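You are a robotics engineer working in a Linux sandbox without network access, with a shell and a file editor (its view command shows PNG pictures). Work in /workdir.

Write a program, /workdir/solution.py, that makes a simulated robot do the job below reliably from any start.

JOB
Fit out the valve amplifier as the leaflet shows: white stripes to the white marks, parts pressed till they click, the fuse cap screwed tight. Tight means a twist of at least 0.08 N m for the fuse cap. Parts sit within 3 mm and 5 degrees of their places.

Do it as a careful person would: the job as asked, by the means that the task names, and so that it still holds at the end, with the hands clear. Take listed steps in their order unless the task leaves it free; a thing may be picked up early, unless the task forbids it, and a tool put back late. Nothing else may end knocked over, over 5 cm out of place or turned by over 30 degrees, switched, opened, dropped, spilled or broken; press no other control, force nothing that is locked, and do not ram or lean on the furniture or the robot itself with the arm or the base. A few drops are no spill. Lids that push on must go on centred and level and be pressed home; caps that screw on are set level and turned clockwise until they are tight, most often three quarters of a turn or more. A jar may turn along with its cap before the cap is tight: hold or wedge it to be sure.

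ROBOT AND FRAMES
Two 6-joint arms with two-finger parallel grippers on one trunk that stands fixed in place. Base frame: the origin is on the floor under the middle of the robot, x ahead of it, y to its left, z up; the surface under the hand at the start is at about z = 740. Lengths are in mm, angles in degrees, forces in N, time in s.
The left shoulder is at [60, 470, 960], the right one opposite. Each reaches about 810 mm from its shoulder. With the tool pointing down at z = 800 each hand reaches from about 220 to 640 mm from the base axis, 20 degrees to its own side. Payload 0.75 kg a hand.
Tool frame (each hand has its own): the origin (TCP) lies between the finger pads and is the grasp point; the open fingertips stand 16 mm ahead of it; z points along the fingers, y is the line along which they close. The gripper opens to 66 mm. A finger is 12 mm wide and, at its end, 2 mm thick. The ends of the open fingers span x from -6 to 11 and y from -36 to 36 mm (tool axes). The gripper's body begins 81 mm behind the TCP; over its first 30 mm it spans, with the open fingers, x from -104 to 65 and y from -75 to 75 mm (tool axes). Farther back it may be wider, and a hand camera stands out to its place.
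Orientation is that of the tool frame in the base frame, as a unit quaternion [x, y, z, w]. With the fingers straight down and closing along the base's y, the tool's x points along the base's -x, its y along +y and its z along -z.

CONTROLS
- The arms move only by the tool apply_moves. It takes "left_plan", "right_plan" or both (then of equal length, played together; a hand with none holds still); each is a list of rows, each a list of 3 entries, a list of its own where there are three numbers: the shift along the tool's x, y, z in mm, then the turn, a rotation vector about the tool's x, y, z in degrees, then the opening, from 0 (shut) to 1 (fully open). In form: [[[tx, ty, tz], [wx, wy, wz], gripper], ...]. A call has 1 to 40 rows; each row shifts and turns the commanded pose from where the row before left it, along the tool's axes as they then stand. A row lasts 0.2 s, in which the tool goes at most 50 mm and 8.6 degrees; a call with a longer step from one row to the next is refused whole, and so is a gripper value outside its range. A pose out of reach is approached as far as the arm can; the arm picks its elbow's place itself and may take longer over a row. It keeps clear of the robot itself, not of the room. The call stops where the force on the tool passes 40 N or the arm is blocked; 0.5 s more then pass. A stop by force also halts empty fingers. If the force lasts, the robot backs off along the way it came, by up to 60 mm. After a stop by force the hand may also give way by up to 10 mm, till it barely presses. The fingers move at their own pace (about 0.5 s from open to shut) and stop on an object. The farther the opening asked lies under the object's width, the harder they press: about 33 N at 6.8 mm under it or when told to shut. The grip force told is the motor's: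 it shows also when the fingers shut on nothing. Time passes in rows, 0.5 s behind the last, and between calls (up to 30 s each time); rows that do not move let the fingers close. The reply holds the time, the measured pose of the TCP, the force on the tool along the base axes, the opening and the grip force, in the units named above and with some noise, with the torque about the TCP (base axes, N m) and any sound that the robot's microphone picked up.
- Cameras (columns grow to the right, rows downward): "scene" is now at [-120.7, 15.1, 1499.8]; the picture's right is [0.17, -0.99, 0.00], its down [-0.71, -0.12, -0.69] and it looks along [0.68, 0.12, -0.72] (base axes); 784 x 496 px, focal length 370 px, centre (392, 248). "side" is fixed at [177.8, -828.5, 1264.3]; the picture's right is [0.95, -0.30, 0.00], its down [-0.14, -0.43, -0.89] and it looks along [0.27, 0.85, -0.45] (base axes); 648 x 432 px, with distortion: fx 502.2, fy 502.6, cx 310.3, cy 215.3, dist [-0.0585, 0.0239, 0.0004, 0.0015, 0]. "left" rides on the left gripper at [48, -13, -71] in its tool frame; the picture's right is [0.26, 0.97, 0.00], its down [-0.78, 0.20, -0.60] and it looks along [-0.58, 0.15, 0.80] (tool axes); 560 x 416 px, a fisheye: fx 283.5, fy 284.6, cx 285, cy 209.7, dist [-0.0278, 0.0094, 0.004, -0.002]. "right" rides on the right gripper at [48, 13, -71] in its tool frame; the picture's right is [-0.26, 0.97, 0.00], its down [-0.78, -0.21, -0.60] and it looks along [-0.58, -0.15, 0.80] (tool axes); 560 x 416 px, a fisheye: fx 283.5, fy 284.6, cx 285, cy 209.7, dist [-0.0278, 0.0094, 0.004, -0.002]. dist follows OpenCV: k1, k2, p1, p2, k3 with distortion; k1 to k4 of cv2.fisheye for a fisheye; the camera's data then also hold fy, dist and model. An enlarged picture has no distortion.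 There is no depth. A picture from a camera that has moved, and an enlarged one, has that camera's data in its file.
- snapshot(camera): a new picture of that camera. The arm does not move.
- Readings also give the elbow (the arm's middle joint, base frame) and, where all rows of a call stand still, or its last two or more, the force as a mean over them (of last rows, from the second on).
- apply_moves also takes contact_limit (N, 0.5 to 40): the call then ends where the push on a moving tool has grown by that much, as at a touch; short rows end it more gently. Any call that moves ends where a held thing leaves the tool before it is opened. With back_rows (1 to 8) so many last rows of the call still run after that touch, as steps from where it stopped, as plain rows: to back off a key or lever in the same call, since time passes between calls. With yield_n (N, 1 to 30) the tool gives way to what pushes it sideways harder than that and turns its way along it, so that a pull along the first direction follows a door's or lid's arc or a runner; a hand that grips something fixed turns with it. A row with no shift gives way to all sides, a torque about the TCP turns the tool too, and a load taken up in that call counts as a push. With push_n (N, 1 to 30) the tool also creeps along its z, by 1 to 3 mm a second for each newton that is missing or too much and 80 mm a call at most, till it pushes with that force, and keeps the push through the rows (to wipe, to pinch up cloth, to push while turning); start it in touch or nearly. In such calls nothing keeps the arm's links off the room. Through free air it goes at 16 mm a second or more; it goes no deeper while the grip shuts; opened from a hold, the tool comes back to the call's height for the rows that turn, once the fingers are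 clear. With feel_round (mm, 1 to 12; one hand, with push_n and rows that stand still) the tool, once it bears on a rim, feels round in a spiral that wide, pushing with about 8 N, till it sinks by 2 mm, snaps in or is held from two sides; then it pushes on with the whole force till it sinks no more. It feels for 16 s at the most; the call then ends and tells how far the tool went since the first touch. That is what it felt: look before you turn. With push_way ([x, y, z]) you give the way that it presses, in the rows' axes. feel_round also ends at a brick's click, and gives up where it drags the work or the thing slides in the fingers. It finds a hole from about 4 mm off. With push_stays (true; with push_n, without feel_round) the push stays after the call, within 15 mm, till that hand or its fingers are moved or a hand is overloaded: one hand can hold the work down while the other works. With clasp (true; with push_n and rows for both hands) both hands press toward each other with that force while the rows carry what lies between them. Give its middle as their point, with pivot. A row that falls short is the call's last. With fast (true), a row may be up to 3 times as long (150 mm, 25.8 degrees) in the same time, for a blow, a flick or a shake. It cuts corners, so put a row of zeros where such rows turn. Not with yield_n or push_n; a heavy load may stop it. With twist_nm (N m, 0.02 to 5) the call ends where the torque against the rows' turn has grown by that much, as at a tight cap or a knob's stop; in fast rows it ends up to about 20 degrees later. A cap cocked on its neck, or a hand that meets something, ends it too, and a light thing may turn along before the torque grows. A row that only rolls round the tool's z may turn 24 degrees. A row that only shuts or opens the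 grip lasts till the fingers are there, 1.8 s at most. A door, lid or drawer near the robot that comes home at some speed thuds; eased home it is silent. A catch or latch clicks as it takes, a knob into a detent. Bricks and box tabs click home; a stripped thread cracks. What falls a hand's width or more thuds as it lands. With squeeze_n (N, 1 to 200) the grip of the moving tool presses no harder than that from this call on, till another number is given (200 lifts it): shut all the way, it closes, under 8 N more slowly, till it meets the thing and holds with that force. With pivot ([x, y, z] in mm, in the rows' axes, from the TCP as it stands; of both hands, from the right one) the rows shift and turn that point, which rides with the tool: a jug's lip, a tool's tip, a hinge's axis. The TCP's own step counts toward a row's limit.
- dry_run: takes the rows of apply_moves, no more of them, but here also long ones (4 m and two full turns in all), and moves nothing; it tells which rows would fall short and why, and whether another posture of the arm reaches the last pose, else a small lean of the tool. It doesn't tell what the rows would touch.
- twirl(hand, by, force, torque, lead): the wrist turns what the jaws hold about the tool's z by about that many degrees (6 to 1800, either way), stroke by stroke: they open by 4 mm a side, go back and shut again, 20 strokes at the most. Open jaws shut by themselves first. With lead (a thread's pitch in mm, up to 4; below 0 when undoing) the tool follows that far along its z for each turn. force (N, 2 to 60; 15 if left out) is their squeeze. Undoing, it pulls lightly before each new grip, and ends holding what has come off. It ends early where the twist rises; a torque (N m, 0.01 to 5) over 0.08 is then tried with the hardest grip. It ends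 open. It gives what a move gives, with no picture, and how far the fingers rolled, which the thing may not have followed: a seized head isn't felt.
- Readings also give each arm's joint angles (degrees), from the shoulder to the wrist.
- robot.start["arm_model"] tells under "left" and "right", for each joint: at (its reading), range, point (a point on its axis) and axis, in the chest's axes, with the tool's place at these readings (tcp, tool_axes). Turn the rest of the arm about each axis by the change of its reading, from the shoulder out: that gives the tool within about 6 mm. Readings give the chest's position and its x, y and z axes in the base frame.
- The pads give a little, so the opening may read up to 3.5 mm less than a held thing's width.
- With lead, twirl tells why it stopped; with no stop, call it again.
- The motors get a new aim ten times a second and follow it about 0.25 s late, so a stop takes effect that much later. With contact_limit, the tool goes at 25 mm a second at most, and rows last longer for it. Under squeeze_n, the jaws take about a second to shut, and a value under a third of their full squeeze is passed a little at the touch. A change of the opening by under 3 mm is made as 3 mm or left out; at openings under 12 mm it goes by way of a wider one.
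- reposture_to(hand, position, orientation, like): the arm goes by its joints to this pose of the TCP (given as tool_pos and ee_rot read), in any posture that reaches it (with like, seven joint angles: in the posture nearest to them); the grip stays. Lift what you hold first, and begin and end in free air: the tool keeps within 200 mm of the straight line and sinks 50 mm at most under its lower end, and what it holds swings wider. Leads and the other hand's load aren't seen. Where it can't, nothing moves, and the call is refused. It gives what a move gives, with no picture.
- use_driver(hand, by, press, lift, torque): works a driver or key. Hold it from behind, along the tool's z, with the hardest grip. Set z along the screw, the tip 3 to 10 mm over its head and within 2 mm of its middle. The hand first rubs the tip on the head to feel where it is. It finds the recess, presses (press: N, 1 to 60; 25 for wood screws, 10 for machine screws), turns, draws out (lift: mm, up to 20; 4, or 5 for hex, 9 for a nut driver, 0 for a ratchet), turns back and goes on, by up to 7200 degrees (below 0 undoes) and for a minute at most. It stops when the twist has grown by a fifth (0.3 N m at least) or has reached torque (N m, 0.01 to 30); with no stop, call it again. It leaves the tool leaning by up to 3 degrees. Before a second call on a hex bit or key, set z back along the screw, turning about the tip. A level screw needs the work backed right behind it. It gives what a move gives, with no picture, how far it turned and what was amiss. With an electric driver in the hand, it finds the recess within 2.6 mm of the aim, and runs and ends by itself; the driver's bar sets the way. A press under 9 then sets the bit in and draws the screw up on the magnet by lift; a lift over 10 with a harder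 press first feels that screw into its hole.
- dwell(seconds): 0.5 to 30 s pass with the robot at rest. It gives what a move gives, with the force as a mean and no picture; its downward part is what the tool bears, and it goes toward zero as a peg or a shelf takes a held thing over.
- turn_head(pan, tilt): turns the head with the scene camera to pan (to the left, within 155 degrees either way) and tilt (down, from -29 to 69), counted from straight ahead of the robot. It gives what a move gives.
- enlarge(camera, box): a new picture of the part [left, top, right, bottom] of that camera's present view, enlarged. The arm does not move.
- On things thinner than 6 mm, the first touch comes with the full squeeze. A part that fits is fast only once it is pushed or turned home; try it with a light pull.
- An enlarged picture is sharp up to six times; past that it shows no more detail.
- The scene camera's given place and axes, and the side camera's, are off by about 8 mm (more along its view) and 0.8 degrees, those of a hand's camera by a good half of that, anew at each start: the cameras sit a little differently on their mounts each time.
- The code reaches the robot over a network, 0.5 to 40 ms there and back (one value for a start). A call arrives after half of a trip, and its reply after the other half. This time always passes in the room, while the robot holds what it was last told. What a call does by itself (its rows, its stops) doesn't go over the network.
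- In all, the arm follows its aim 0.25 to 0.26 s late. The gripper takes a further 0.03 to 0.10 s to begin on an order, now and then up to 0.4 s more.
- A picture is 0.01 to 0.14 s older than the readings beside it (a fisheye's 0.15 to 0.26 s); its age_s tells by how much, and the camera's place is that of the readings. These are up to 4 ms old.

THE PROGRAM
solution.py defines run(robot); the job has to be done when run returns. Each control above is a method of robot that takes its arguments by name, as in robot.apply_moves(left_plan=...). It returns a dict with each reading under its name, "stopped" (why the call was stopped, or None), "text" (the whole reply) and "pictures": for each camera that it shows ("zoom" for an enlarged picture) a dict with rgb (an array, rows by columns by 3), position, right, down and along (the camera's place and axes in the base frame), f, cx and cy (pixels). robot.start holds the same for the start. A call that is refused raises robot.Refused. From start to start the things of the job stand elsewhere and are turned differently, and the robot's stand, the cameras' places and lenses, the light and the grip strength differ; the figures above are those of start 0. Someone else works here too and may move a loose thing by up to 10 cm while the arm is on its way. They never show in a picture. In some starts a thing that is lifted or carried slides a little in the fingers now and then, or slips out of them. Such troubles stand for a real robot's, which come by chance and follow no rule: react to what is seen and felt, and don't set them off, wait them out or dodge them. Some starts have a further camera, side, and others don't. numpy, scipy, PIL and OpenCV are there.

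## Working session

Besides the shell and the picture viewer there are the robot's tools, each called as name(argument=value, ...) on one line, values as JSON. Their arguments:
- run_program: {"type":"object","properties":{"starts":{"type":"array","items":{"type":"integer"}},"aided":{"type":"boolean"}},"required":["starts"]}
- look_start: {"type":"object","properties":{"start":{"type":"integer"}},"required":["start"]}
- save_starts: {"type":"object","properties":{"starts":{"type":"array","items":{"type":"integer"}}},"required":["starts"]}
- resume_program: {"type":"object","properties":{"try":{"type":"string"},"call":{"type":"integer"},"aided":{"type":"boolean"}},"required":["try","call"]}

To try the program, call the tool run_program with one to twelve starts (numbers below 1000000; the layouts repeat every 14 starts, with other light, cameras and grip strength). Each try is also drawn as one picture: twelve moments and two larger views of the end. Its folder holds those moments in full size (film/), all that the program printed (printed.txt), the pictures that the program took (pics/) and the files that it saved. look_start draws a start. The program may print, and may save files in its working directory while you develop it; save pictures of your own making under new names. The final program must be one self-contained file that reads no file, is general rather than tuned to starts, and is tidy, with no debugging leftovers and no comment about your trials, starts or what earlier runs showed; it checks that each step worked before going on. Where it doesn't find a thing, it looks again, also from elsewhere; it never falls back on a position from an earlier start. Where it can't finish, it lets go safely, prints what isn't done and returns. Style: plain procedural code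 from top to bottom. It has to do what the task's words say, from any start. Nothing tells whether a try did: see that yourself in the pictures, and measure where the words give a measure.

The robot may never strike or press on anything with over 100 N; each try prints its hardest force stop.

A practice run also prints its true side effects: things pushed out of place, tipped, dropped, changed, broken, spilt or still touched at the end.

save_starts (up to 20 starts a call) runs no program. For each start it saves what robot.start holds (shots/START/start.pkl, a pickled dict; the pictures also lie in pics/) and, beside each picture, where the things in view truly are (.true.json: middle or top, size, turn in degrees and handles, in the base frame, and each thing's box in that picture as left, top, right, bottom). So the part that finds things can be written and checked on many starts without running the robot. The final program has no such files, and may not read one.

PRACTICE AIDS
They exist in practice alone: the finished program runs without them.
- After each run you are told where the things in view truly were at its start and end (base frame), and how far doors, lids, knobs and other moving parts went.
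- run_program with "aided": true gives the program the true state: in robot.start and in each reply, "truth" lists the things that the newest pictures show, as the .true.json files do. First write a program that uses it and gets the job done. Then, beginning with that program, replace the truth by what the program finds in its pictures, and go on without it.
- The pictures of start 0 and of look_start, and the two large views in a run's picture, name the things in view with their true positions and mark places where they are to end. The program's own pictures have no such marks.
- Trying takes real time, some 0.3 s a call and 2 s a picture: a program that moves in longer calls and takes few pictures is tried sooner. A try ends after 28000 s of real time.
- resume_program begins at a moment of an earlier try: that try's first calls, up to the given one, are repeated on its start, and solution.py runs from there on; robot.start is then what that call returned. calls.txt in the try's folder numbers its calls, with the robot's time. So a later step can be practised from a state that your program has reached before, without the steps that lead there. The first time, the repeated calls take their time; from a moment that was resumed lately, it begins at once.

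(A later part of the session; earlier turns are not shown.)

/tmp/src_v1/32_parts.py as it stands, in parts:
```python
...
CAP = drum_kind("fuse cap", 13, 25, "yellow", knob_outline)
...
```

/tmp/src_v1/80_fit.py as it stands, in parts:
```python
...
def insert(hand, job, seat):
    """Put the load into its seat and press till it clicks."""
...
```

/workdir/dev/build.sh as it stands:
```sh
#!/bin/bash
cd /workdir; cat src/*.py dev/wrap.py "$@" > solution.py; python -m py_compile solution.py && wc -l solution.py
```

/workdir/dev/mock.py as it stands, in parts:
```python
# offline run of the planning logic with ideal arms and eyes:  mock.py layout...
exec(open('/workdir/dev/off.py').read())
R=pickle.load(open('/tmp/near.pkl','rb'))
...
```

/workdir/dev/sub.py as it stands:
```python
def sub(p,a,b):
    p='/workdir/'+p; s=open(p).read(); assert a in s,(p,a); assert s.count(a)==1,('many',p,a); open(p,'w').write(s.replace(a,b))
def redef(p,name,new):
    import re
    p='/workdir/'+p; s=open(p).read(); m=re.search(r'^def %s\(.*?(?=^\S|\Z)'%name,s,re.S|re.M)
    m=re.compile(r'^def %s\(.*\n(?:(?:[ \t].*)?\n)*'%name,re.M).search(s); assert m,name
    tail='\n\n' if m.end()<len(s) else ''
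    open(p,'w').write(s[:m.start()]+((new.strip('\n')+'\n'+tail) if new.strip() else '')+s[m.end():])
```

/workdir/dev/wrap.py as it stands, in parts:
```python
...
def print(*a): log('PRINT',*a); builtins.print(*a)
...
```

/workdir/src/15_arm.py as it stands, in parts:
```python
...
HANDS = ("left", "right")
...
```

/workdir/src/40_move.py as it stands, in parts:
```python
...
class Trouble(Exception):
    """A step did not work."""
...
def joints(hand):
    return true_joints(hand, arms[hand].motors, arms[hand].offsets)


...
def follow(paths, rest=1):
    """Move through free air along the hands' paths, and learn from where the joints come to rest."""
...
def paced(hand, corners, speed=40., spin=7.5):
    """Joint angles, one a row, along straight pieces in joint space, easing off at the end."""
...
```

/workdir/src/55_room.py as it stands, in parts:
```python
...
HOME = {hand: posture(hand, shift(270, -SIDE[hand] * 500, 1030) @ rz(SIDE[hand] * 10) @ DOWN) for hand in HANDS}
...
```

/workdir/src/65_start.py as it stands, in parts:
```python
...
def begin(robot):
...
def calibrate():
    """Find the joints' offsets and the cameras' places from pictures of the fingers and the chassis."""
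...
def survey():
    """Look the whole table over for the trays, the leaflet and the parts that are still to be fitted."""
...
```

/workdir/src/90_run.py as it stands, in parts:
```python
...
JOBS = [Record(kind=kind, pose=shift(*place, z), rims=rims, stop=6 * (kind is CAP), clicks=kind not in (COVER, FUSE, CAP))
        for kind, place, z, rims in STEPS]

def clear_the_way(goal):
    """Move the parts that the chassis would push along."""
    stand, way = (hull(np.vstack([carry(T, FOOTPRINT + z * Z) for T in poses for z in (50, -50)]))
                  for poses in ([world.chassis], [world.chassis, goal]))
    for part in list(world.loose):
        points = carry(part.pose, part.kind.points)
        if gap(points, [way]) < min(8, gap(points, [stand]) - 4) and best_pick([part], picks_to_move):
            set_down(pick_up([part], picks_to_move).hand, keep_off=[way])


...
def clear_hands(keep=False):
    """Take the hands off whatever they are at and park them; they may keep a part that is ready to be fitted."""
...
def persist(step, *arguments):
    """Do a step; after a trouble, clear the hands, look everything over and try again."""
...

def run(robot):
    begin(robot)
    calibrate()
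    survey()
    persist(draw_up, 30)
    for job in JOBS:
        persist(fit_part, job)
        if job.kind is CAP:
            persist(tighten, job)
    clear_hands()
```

```bash
cd /workdir; cat > /tmp/e.py <<'EOF'
import sys; sys.path.insert(0,'/workdir/dev')
from sub import *
redef('src/90_run.py','run','''
def run(robot):
    undone = [f"the {job.kind.name} is not fitted" for job in JOBS]
    undone.insert(3, "the fuse cap is not screwed tight")
    try:
        begin(robot)
        get_bearings()
        persist(draw_up, 30)
        for job in JOBS:
            for step in [fit_part] + [tighten] * (job.kind is CAP):
                persist(step, job)
                undone.pop(0)
    except (Trouble, robot.Refused) as trouble:
        print(f"Giving up: {trouble}.")
    for _ in range(3):
        try:
            clear_hands()
            break
        except (Trouble, robot.Refused) as trouble:
            print(f"Trouble: {trouble}.")
    print("Not done: " + "; ".join(undone) + "." if undone else "The amplifier is fitted out.")
''')
sub('src/90_run.py','''def clear_the_way(''','''def get_bearings():
    for attempt in range(3):
        try:
            calibrate()
            return survey()
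        except Trouble as trouble:
            print(f"Trouble: {trouble}.")
            follow({hand: paced(hand, [joints(hand), HOME[hand]]) for hand in HANDS})
    raise Trouble("the chassis and its trays are not to be seen")


def clear_the_way(''')
EOF
python /tmp/e.py; sh dev/build.sh dev/tr.py
```

```text
2533 solution.py
```

run_program(starts=[28,30,31,34,37,38], aided=true)

```text
start 28: the program ran to its end; ended at 1101 s after 622 calls; force stops 0; side effects: none; picture: runs/024_start28/film.png
truly, at the start (base frame, mm): amplifier chassis middle [620.0, 65.0, 789.0], turned 91.0 degrees; fuse middle [555.0, -180.0, 764.0], turned -90.0 degrees; transformer cover middle [598.0, -350.0, 776.0], turned 171.0 degrees; large valve middle [577.0, 293.0, 767.0], turned 38.0 degrees; large valve middle [684.0, 298.0, 767.0], turned -158.0 degrees; brown-based valve middle [708.0, 477.0, 765.0], turned 171.0 degrees; small valve middle [571.0, 358.0, 758.0], turned -146.0 degrees; small valve middle [594.0, 449.0, 758.0], turned -35.0 degrees; valve screen middle [468.0, 372.0, 766.0], turned -107.0 degrees; valve screen middle [319.0, 301.0, 758.0], turned -102.0 degrees; capacitor middle [523.0, -269.0, 763.0], turned -98.0 degrees; capacitor middle [571.0, -231.0, 763.0], turned -79.0 degrees; grey knob middle [311.0, -138.0, 749.0], turned -17.0 degrees; black knob middle [318.0, -238.0, 749.0], turned 93.0 degrees; grey knob middle [436.0, -377.0, 757.0], turned -26.0 degrees; fuse cap middle [654.0, -225.0, 760.0], turned -150.0 degrees
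truly, at the end (base frame, mm): amplifier chassis middle [352.0, 51.0, 789.0], turned 90.0 degrees; fuse middle [312.0, 195.0, 793.0], turned 156.0 degrees; transformer cover middle [301.0, -53.0, 816.0], turned 90.0 degrees; large valve middle [577.0, 293.0, 767.0], turned 38.0 degrees; large valve middle [684.0, 298.0, 767.0], turned -158.0 degrees; brown-based valve middle [708.0, 477.0, 765.0], turned 171.0 degrees; small valve middle [371.0, -54.0, 824.0], turned 91.0 degrees; small valve middle [370.0, 156.0, 824.0], turned 91.0 degrees; valve screen middle [468.0, 372.0, 766.0], turned -107.0 degrees; valve screen middle [319.0, 301.0, 758.0], turned -102.0 degrees; capacitor middle [290.0, 123.0, 818.0], turned -79.0 degrees; capacitor middle [290.0, 76.0, 818.0], turned -79.0 degrees; grey knob middle [311.0, -138.0, 749.0], turned -17.0 degrees; black knob middle [318.0, -238.0, 749.0], turned 93.0 degrees; grey knob middle [436.0, -377.0, 757.0], turned -26.0 degrees; fuse cap middle [290.0, 169.0, 812.0], turned -90.0 degrees
Trouble: the transformer cover slipped out of the hand.
Trouble: the seat of the small valve is out of reach.
Trouble: the seat of the small valve is out of reach.
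Trouble: the seat of the small valve is out of reach.
Trouble: the small valve does not go into its seat.
Trouble: the brown-based valve is not where it was.
Trouble: the brown-based valve is not where it was.
Trouble: there is no grasp on the brown-based valve.
Trouble: there is no grasp on the brown-based valve.
Trouble: there is no grasp on the brown-based valve.
Trouble: there is no grasp on the brown-based valve.
Trouble: there is no grasp on the brown-based valve.
Trouble: there is no grasp on the brown-based valve.
Giving up: a step failed again and again.
Not done: the brown-based valve is not fitted; the screen is not fitted; the screen is not fitted; the large valve is not fitted; the large valve is not fitted; the black knob is not fitted; the grey knob is not fitted; the grey knob is not fitted.

start 30: the program ran to its end; ended at 1010 s after 608 calls; force stops 0; side effects: none; picture: runs/024_start30/film.png
truly, at the start (base frame, mm): amplifier chassis middle [523.0, 44.0, 789.0], turned -168.0 degrees; fuse middle [555.0, -180.0, 764.0], turned -90.0 degrees; transformer cover middle [609.0, -327.0, 776.0], turned -83.0 degrees; large valve middle [568.0, 254.0, 768.0], turned -27.0 degrees; large valve middle [646.0, 421.0, 767.0], turned -114.0 degrees; brown-based valve middle [713.0, 404.0, 765.0], turned 122.0 degrees; small valve middle [685.0, 319.0, 758.0], turned 158.0 degrees; small valve middle [543.0, 397.0, 758.0], turned -172.0 degrees; valve screen middle [367.0, 306.0, 758.0], turned -165.0 degrees; valve screen middle [456.0, 365.0, 766.0], turned -80.0 degrees; capacitor middle [680.0, -209.0, 763.0], turned -175.0 degrees; capacitor middle [633.0, -241.0, 763.0], turned 124.0 degrees; grey knob middle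 [422.0, -145.0, 757.0], turned 15.0 degrees; black knob middle [496.0, -254.0, 757.0], turned -153.0 degrees; grey knob middle [281.0, -264.0, 749.0], turned 11.0 degrees; fuse cap middle [520.0, -337.0, 760.0], turned 5.0 degrees
truly, at the end (base frame, mm): amplifier chassis middle [395.0, 27.0, 789.0], turned 180.0 degrees; fuse middle [277.0, -34.0, 804.0], turned 149.0 degrees; transformer cover middle [500.0, -26.0, 816.0], turned -1.0 degrees; large valve middle [568.0, 254.0, 768.0], turned -27.0 degrees; large valve middle [646.0, 421.0, 767.0], turned -114.0 degrees; brown-based valve middle [713.0, 404.0, 765.0], turned 122.0 degrees; small valve middle [685.0, 319.0, 758.0], turned 158.0 degrees; small valve middle [543.0, 397.0, 758.0], turned -172.0 degrees; valve screen middle [367.0, 306.0, 758.0], turned -165.0 degrees; valve screen middle [456.0, 365.0, 766.0], turned -80.0 degrees; capacitor middle [332.0, -40.0, 822.0], turned 62.0 degrees; capacitor middle [371.0, -35.0, 818.0], turned 134.0 degrees; grey knob middle [422.0, -145.0, 757.0], turned 15.0 degrees; black knob middle [496.0, -254.0, 757.0], turned -153.0 degrees; grey knob middle [281.0, -264.0, 749.0], turned 11.0 degrees; fuse cap middle [277.0, -34.0, 813.0], turned -173.0 degrees
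Trouble: the capacitor does not go into its seat.
Trouble: the capacitor does not go into its seat.
Trouble: the capacitor does not go home.
Trouble: the capacitor is not in its seat.
Trouble: there is no grasp on the capacitor.
Trouble: the capacitor is not to be seen.
Trouble: the capacitor is not to be seen.
Trouble: the capacitor is not to be seen.
Giving up: a step failed again and again.
Not done: the capacitor is not fitted; the small valve is not fitted; the small valve is not fitted; the brown-based valve is not fitted; the screen is not fitted; the screen is not fitted; the large valve is not fitted; the large valve is not fitted; the black knob is not fitted; the grey knob is not fitted; the grey knob is not fitted.

start 31: the program ran to its end; ended at 1579 s after 895 calls; force stops 0; side effects: none; picture: runs/024_start31/film.png
truly, at the start (base frame, mm): amplifier chassis middle [557.0, 57.0, 789.0], turned -91.0 degrees; fuse middle [557.0, -194.0, 764.0], turned -88.0 degrees; transformer cover middle [562.0, -348.0, 776.0], turned -88.0 degrees; large valve middle [555.0, 368.0, 767.0], turned -55.0 degrees; large valve middle [615.0, 282.0, 768.0], turned 19.0 degrees; brown-based valve middle [645.0, 452.0, 796.0], turned 150.0 degrees; small valve middle [695.0, 221.0, 756.0], turned -133.0 degrees; small valve middle [537.0, 223.0, 750.0], turned -85.0 degrees; valve screen middle [429.0, 379.0, 765.0], turned -146.0 degrees; valve screen middle [441.0, 441.0, 766.0], turned 52.0 degrees; capacitor middle [687.0, -227.0, 763.0], turned 88.0 degrees; capacitor middle [650.0, -168.0, 763.0], turned -128.0 degrees; grey knob middle [491.0, -164.0, 757.0], turned -149.0 degrees; black knob middle [303.0, -303.0, 749.0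], turned 89.0 degrees; grey knob middle [465.0, -388.0, 757.0], turned -145.0 degrees; fuse cap middle [624.0, -339.0, 760.0], turned 180.0 degrees
truly, at the end (base frame, mm): amplifier chassis middle [339.0, 34.0, 789.0], turned -90.0 degrees; fuse middle [400.0, -85.0, 804.0], turned 179.0 degrees; transformer cover middle [391.0, 138.0, 816.0], turned 90.0 degrees; large valve middle [327.0, 74.0, 848.0], turned -91.0 degrees; large valve middle [327.0, -6.0, 848.0], turned -90.0 degrees; brown-based valve middle [399.0, 64.0, 838.0], turned -91.0 degrees; small valve middle [320.0, -71.0, 824.0], turned -92.0 degrees; small valve middle [321.0, 139.0, 824.0], turned -91.0 degrees; valve screen middle [321.0, 139.0, 826.0], turned 162.0 degrees; valve screen middle [320.0, -71.0, 826.0], turned 73.0 degrees; capacitor middle [402.0, 9.0, 819.0], turned 75.0 degrees; capacitor middle [400.0, -39.0, 818.0], turned -67.0 degrees; grey knob middle [269.0, 109.0, 800.0], turned -93.0 degrees; black knob middle [269.0, 34.0, 800.0], turned -93.0 degrees; grey knob middle [268.0, -41.0, 800.0], turned -88.0 degrees; fuse cap middle [400.0, -85.0, 813.0], turned 96.0 degrees
Trouble: the seat of the brown-based valve is out of reach.
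Trouble: the seat of the brown-based valve is out of reach.
Trouble: the seat of the brown-based valve is out of reach.
Trouble: the seat of the large valve is out of reach.
Trouble: the seat of the large valve is out of reach.
Trouble: the seat of the large valve is out of reach.
Trouble: the part can't be shown to the camera.
The amplifier is fitted out.

start 34: the program ran to its end; ended at 1869 s after 1005 calls; force stops 1, the hardest at 40 N; side effects: none; picture: runs/024_start34/film.png
truly, at the start (base frame, mm): amplifier chassis middle [550.0, 60.0, 789.0], turned -90.0 degrees; fuse middle [567.0, -171.0, 764.0], turned -89.0 degrees; transformer cover middle [572.0, -292.0, 776.0], turned -137.0 degrees; large valve middle [528.0, 446.0, 767.0], turned 42.0 degrees; large valve middle [685.0, 267.0, 768.0], turned -179.0 degrees; brown-based valve middle [675.0, 366.0, 762.0], turned 143.0 degrees; small valve middle [557.0, 252.0, 762.0], turned -140.0 degrees; small valve middle [624.0, 416.0, 758.0], turned 175.0 degrees; valve screen middle [452.0, 365.0, 766.0], turned 39.0 degrees; valve screen middle [353.0, 465.0, 758.0], turned 80.0 degrees; capacitor middle [691.0, -312.0, 763.0], turned 147.0 degrees; capacitor middle [677.0, -208.0, 763.0], turned 73.0 degrees; grey knob middle [334.0, -69.0, 749.0], turned 38.0 degrees; black knob middle [376.0, -345.0, 749.0], turned -81.0 degrees; grey knob middle [457.0, -345.0, 757.0], turned 164.0 degrees; fuse cap middle [616.0, -165.0, 760.0], turned 57.0 degrees
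truly, at the end (base frame, mm): amplifier chassis middle [338.0, 54.0, 789.0], turned -90.0 degrees; fuse middle [427.0, -69.0, 791.0], turned -9.0 degrees; transformer cover middle [390.0, 159.0, 816.0], turned 90.0 degrees; large valve middle [326.0, 94.0, 848.0], turned -90.0 degrees; large valve middle [326.0, 14.0, 848.0], turned -91.0 degrees; brown-based valve middle [398.0, 84.0, 838.0], turned -90.0 degrees; small valve middle [320.0, -51.0, 824.0], turned -91.0 degrees; small valve middle [320.0, 159.0, 824.0], turned -90.0 degrees; valve screen middle [320.0, 159.0, 826.0], turned 59.0 degrees; valve screen middle [320.0, -51.0, 826.0], turned 92.0 degrees; capacitor middle [400.0, -19.0, 818.0], turned -59.0 degrees; capacitor middle [401.0, 29.0, 818.0], turned 40.0 degrees; grey knob middle [268.0, -21.0, 800.0], turned -92.0 degrees; black knob middle [268.0, 54.0, 800.0], turned -91.0 degrees; grey knob middle [268.0, 129.0, 800.0], turned -91.0 degrees; fuse cap middle [400.0, -64.0, 813.0], turned -33.0 degrees
Trouble: a move was stopped (stopped in row 3 (left hand): the force on the tool passed its limit at 40 N (the readings are from after the stop); the commanded pose is now the measured one).
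Trouble: the fuse does not go into its seat.
Trouble: the seat of the small valve is out of reach.
Trouble: the seat of the small valve is out of reach.
Trouble: the seat of the small valve is out of reach.
Trouble: the seat of the brown-based valve is out of reach.
Trouble: the seat of the brown-based valve is out of reach.
Trouble: the seat of the brown-based valve is out of reach.
Trouble: the seat of the large valve is out of reach.
Trouble: the seat of the large valve is out of reach.
Trouble: the seat of the large valve is out of reach.
The amplifier is fitted out.

start 37: the program ran to its end; ended at 625 s after 356 calls; force stops 0; side effects: none; picture: runs/024_start37/film.png
truly, at the start (base frame, mm): amplifier chassis middle [549.0, 44.0, 789.0], turned 170.0 degrees; fuse middle [556.0, -175.0, 764.0], turned -87.0 degrees; transformer cover middle [531.0, -337.0, 776.0], turned -34.0 degrees; large valve middle [707.0, 431.0, 773.0], turned 63.0 degrees; large valve middle [574.0, 292.0, 767.0], turned 95.0 degrees; brown-based valve middle [556.0, 358.0, 763.0], turned 76.0 degrees; small valve middle [529.0, 437.0, 758.0], turned -121.0 degrees; small valve middle [599.0, 392.0, 758.0], turned -173.0 degrees; valve screen middle [290.0, 249.0, 758.0], turned 94.0 degrees; valve screen middle [296.0, 429.0, 758.0], turned 105.0 degrees; capacitor middle [660.0, -163.0, 763.0], turned -96.0 degrees; capacitor middle [708.0, -350.0, 763.0], turned -173.0 degrees; grey knob middle [463.0, -144.0, 757.0], turned 161.0 degrees; black knob middle [470.0, -248.0, 757.0], turned 76.0 degrees; grey knob middle [357.0, -284.0, 749.0], turned 59.0 degrees; fuse cap middle [576.0, -215.0, 760.0], turned -150.0 degrees
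truly, at the end (base frame, mm): amplifier chassis middle [392.0, 23.0, 789.0], turned 178.0 degrees; fuse middle [262.0, -45.0, 803.0], turned 145.0 degrees; transformer cover middle [496.0, -33.0, 816.0], turned -2.0 degrees; large valve middle [707.0, 431.0, 773.0], turned 63.0 degrees; large valve middle [574.0, 292.0, 767.0], turned 95.0 degrees; brown-based valve middle [556.0, 358.0, 763.0], turned 76.0 degrees; small valve middle [529.0, 437.0, 758.0], turned -121.0 degrees; small valve middle [599.0, 392.0, 758.0], turned -173.0 degrees; valve screen middle [290.0, 249.0, 758.0], turned 94.0 degrees; valve screen middle [296.0, 429.0, 758.0], turned 105.0 degrees; capacitor middle [660.0, -163.0, 763.0], turned -95.0 degrees; capacitor middle [708.0, -350.0, 763.0], turned -173.0 degrees; grey knob middle [463.0, -144.0, 757.0], turned 161.0 degrees; black knob middle [470.0, -248.0, 757.0], turned 76.0 degrees; grey knob middle [357.0, -284.0, 749.0], turned 59.0 degrees; fuse cap middle [576.0, -215.0, 760.0], turned -150.0 degrees
Trouble: the fuse is not in its seat.
Trouble: the fuse is not to be seen.
Trouble: the fuse is not to be seen.
Trouble: the fuse is not to be seen.
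Trouble: the fuse is not to be seen.
Trouble: the fuse is not to be seen.
Trouble: the fuse is not to be seen.
Trouble: the fuse is not to be seen.
Giving up: a step failed again and again.
Not done: the fuse is not fitted; the fuse cap is not fitted; the fuse cap is not screwed tight; the capacitor is not fitted; the capacitor is not fitted; the small valve is not fitted; the small valve is not fitted; the brown-based valve is not fitted; the screen is not fitted; the screen is not fitted; the large valve is not fitted; the large valve is not fitted; the black knob is not fitted; the grey knob is not fitted; the grey knob is not fitted.

start 38: the program ran to its end; ended at 1743 s after 984 calls; force stops 0; side effects: none; picture: runs/024_start38/film.png
truly, at the start (base frame, mm): amplifier chassis middle [528.0, 93.0, 789.0], turned -2.0 degrees; fuse middle [560.0, -168.0, 764.0], turned -89.0 degrees; transformer cover middle [599.0, -306.0, 776.0], turned 87.0 degrees; large valve middle [549.0, 415.0, 767.0], turned -104.0 degrees; large valve middle [745.0, 379.0, 764.0], turned -67.0 degrees; brown-based valve middle [585.0, 255.0, 766.0], turned -129.0 degrees; small valve middle [545.0, 369.0, 758.0], turned -54.0 degrees; small valve middle [719.0, 322.0, 762.0], turned -82.0 degrees; valve screen middle [339.0, 278.0, 758.0], turned -63.0 degrees; valve screen middle [354.0, 383.0, 758.0], turned 114.0 degrees; capacitor middle [614.0, -179.0, 763.0], turned -91.0 degrees; capacitor middle [672.0, -343.0, 763.0], turned -168.0 degrees; grey knob middle [507.0, -192.0, 757.0], turned 41.0 degrees; black knob middle [450.0, -304.0, 757.0], turned 36.0 degrees; grey knob middle [345.0, -365.0, 749.0], turned -108.0 degrees; fuse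 cap middle [641.0, -240.0, 760.0], turned 169.0 degrees
truly, at the end (base frame, mm): amplifier chassis middle [399.0, 37.0, 789.0], turned 0.0 degrees; fuse middle [520.0, 80.0, 791.0], turned -105.0 degrees; transformer cover middle [294.0, 88.0, 816.0], turned 180.0 degrees; large valve middle [359.0, 25.0, 848.0], turned 1.0 degrees; large valve middle [439.0, 25.0, 848.0], turned 1.0 degrees; brown-based valve middle [369.0, 97.0, 838.0], turned 0.0 degrees; small valve middle [294.0, 19.0, 824.0], turned -2.0 degrees; small valve middle [504.0, 19.0, 824.0], turned -1.0 degrees; valve screen middle [504.0, 19.0, 826.0], turned 118.0 degrees; valve screen middle [294.0, 19.0, 826.0], turned -179.0 degrees; capacitor middle [471.0, 99.0, 818.0], turned 172.0 degrees; capacitor middle [423.0, 99.0, 819.0], turned 34.0 degrees; grey knob middle [324.0, -33.0, 800.0], turned 0.0 degrees; black knob middle [399.0, -33.0, 800.0], turned -3.0 degrees; grey knob middle [474.0, -33.0, 800.0], turned 3.0 degrees; fuse cap middle [517.0, 99.0, 813.0], turned -124.0 degrees
Trouble: the seat of the small valve is out of reach.
Trouble: the seat of the small valve is out of reach.
Trouble: the seat of the small valve is out of reach.
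Trouble: the part can't be shown to the camera.
Trouble: the seat of the small valve is out of reach.
Trouble: the seat of the small valve is out of reach.
Trouble: the seat of the small valve is out of reach.
Trouble: the seat of the brown-based valve is out of reach.
Trouble: the seat of the brown-based valve is out of reach.
Trouble: the seat of the brown-based valve is out of reach.
The amplifier is fitted out.
```

```bash
cd /workdir; ls; wc -l src/*.py dev/*.py; ls runs | tail -20
```

```text
__pycache__
dev
pics
runs
shots
solution.py
src
start0
view
   186 src/10_geo.py
    78 src/15_arm.py
   221 src/20_fit.py
    60 src/30_models.py
   122 src/32_parts.py
    32 src/35_hand.py
   150 src/40_move.py
    89 src/45_look.py
   223 src/50_find.py
   126 src/55_room.py
   264 src/60_plan.py
   141 src/65_start.py
   101 src/70_slide.py
   275 src/75_pick.py
   219 src/80_fit.py
    98 src/90_run.py
     7 dev/all.py
    63 dev/dv.py
    27 dev/e1.py
    21 dev/e2.py
    24 dev/e3.py
    33 dev/e4.py
    18 dev/e5.py
    22 dev/e6.py
    23 dev/e7.py
    39 dev/kin.py
    35 dev/lib0.py
    66 dev/mock.py
    13 dev/mont.py
    53 dev/mv0.py
    48 dev/mv1.py
    15 dev/off.py
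     8 dev/sub.py
    25 dev/sv.py
    42 dev/tr.py
   106 dev/wrap.py
    68 dev/x0.py
    46 dev/x1.py
    14 dev/y1.py
    20 dev/y2.py
     9 dev/y3.py
  3230 total
016_start11
016_start13
016_start6
016_start7
017_start13
018_start13
019_start1
020_start13
020_start2
020_start8
020_start9
021_start13
022_start13
023_start13
024_start28
024_start30
024_start31
024_start34
024_start37
024_start38
```

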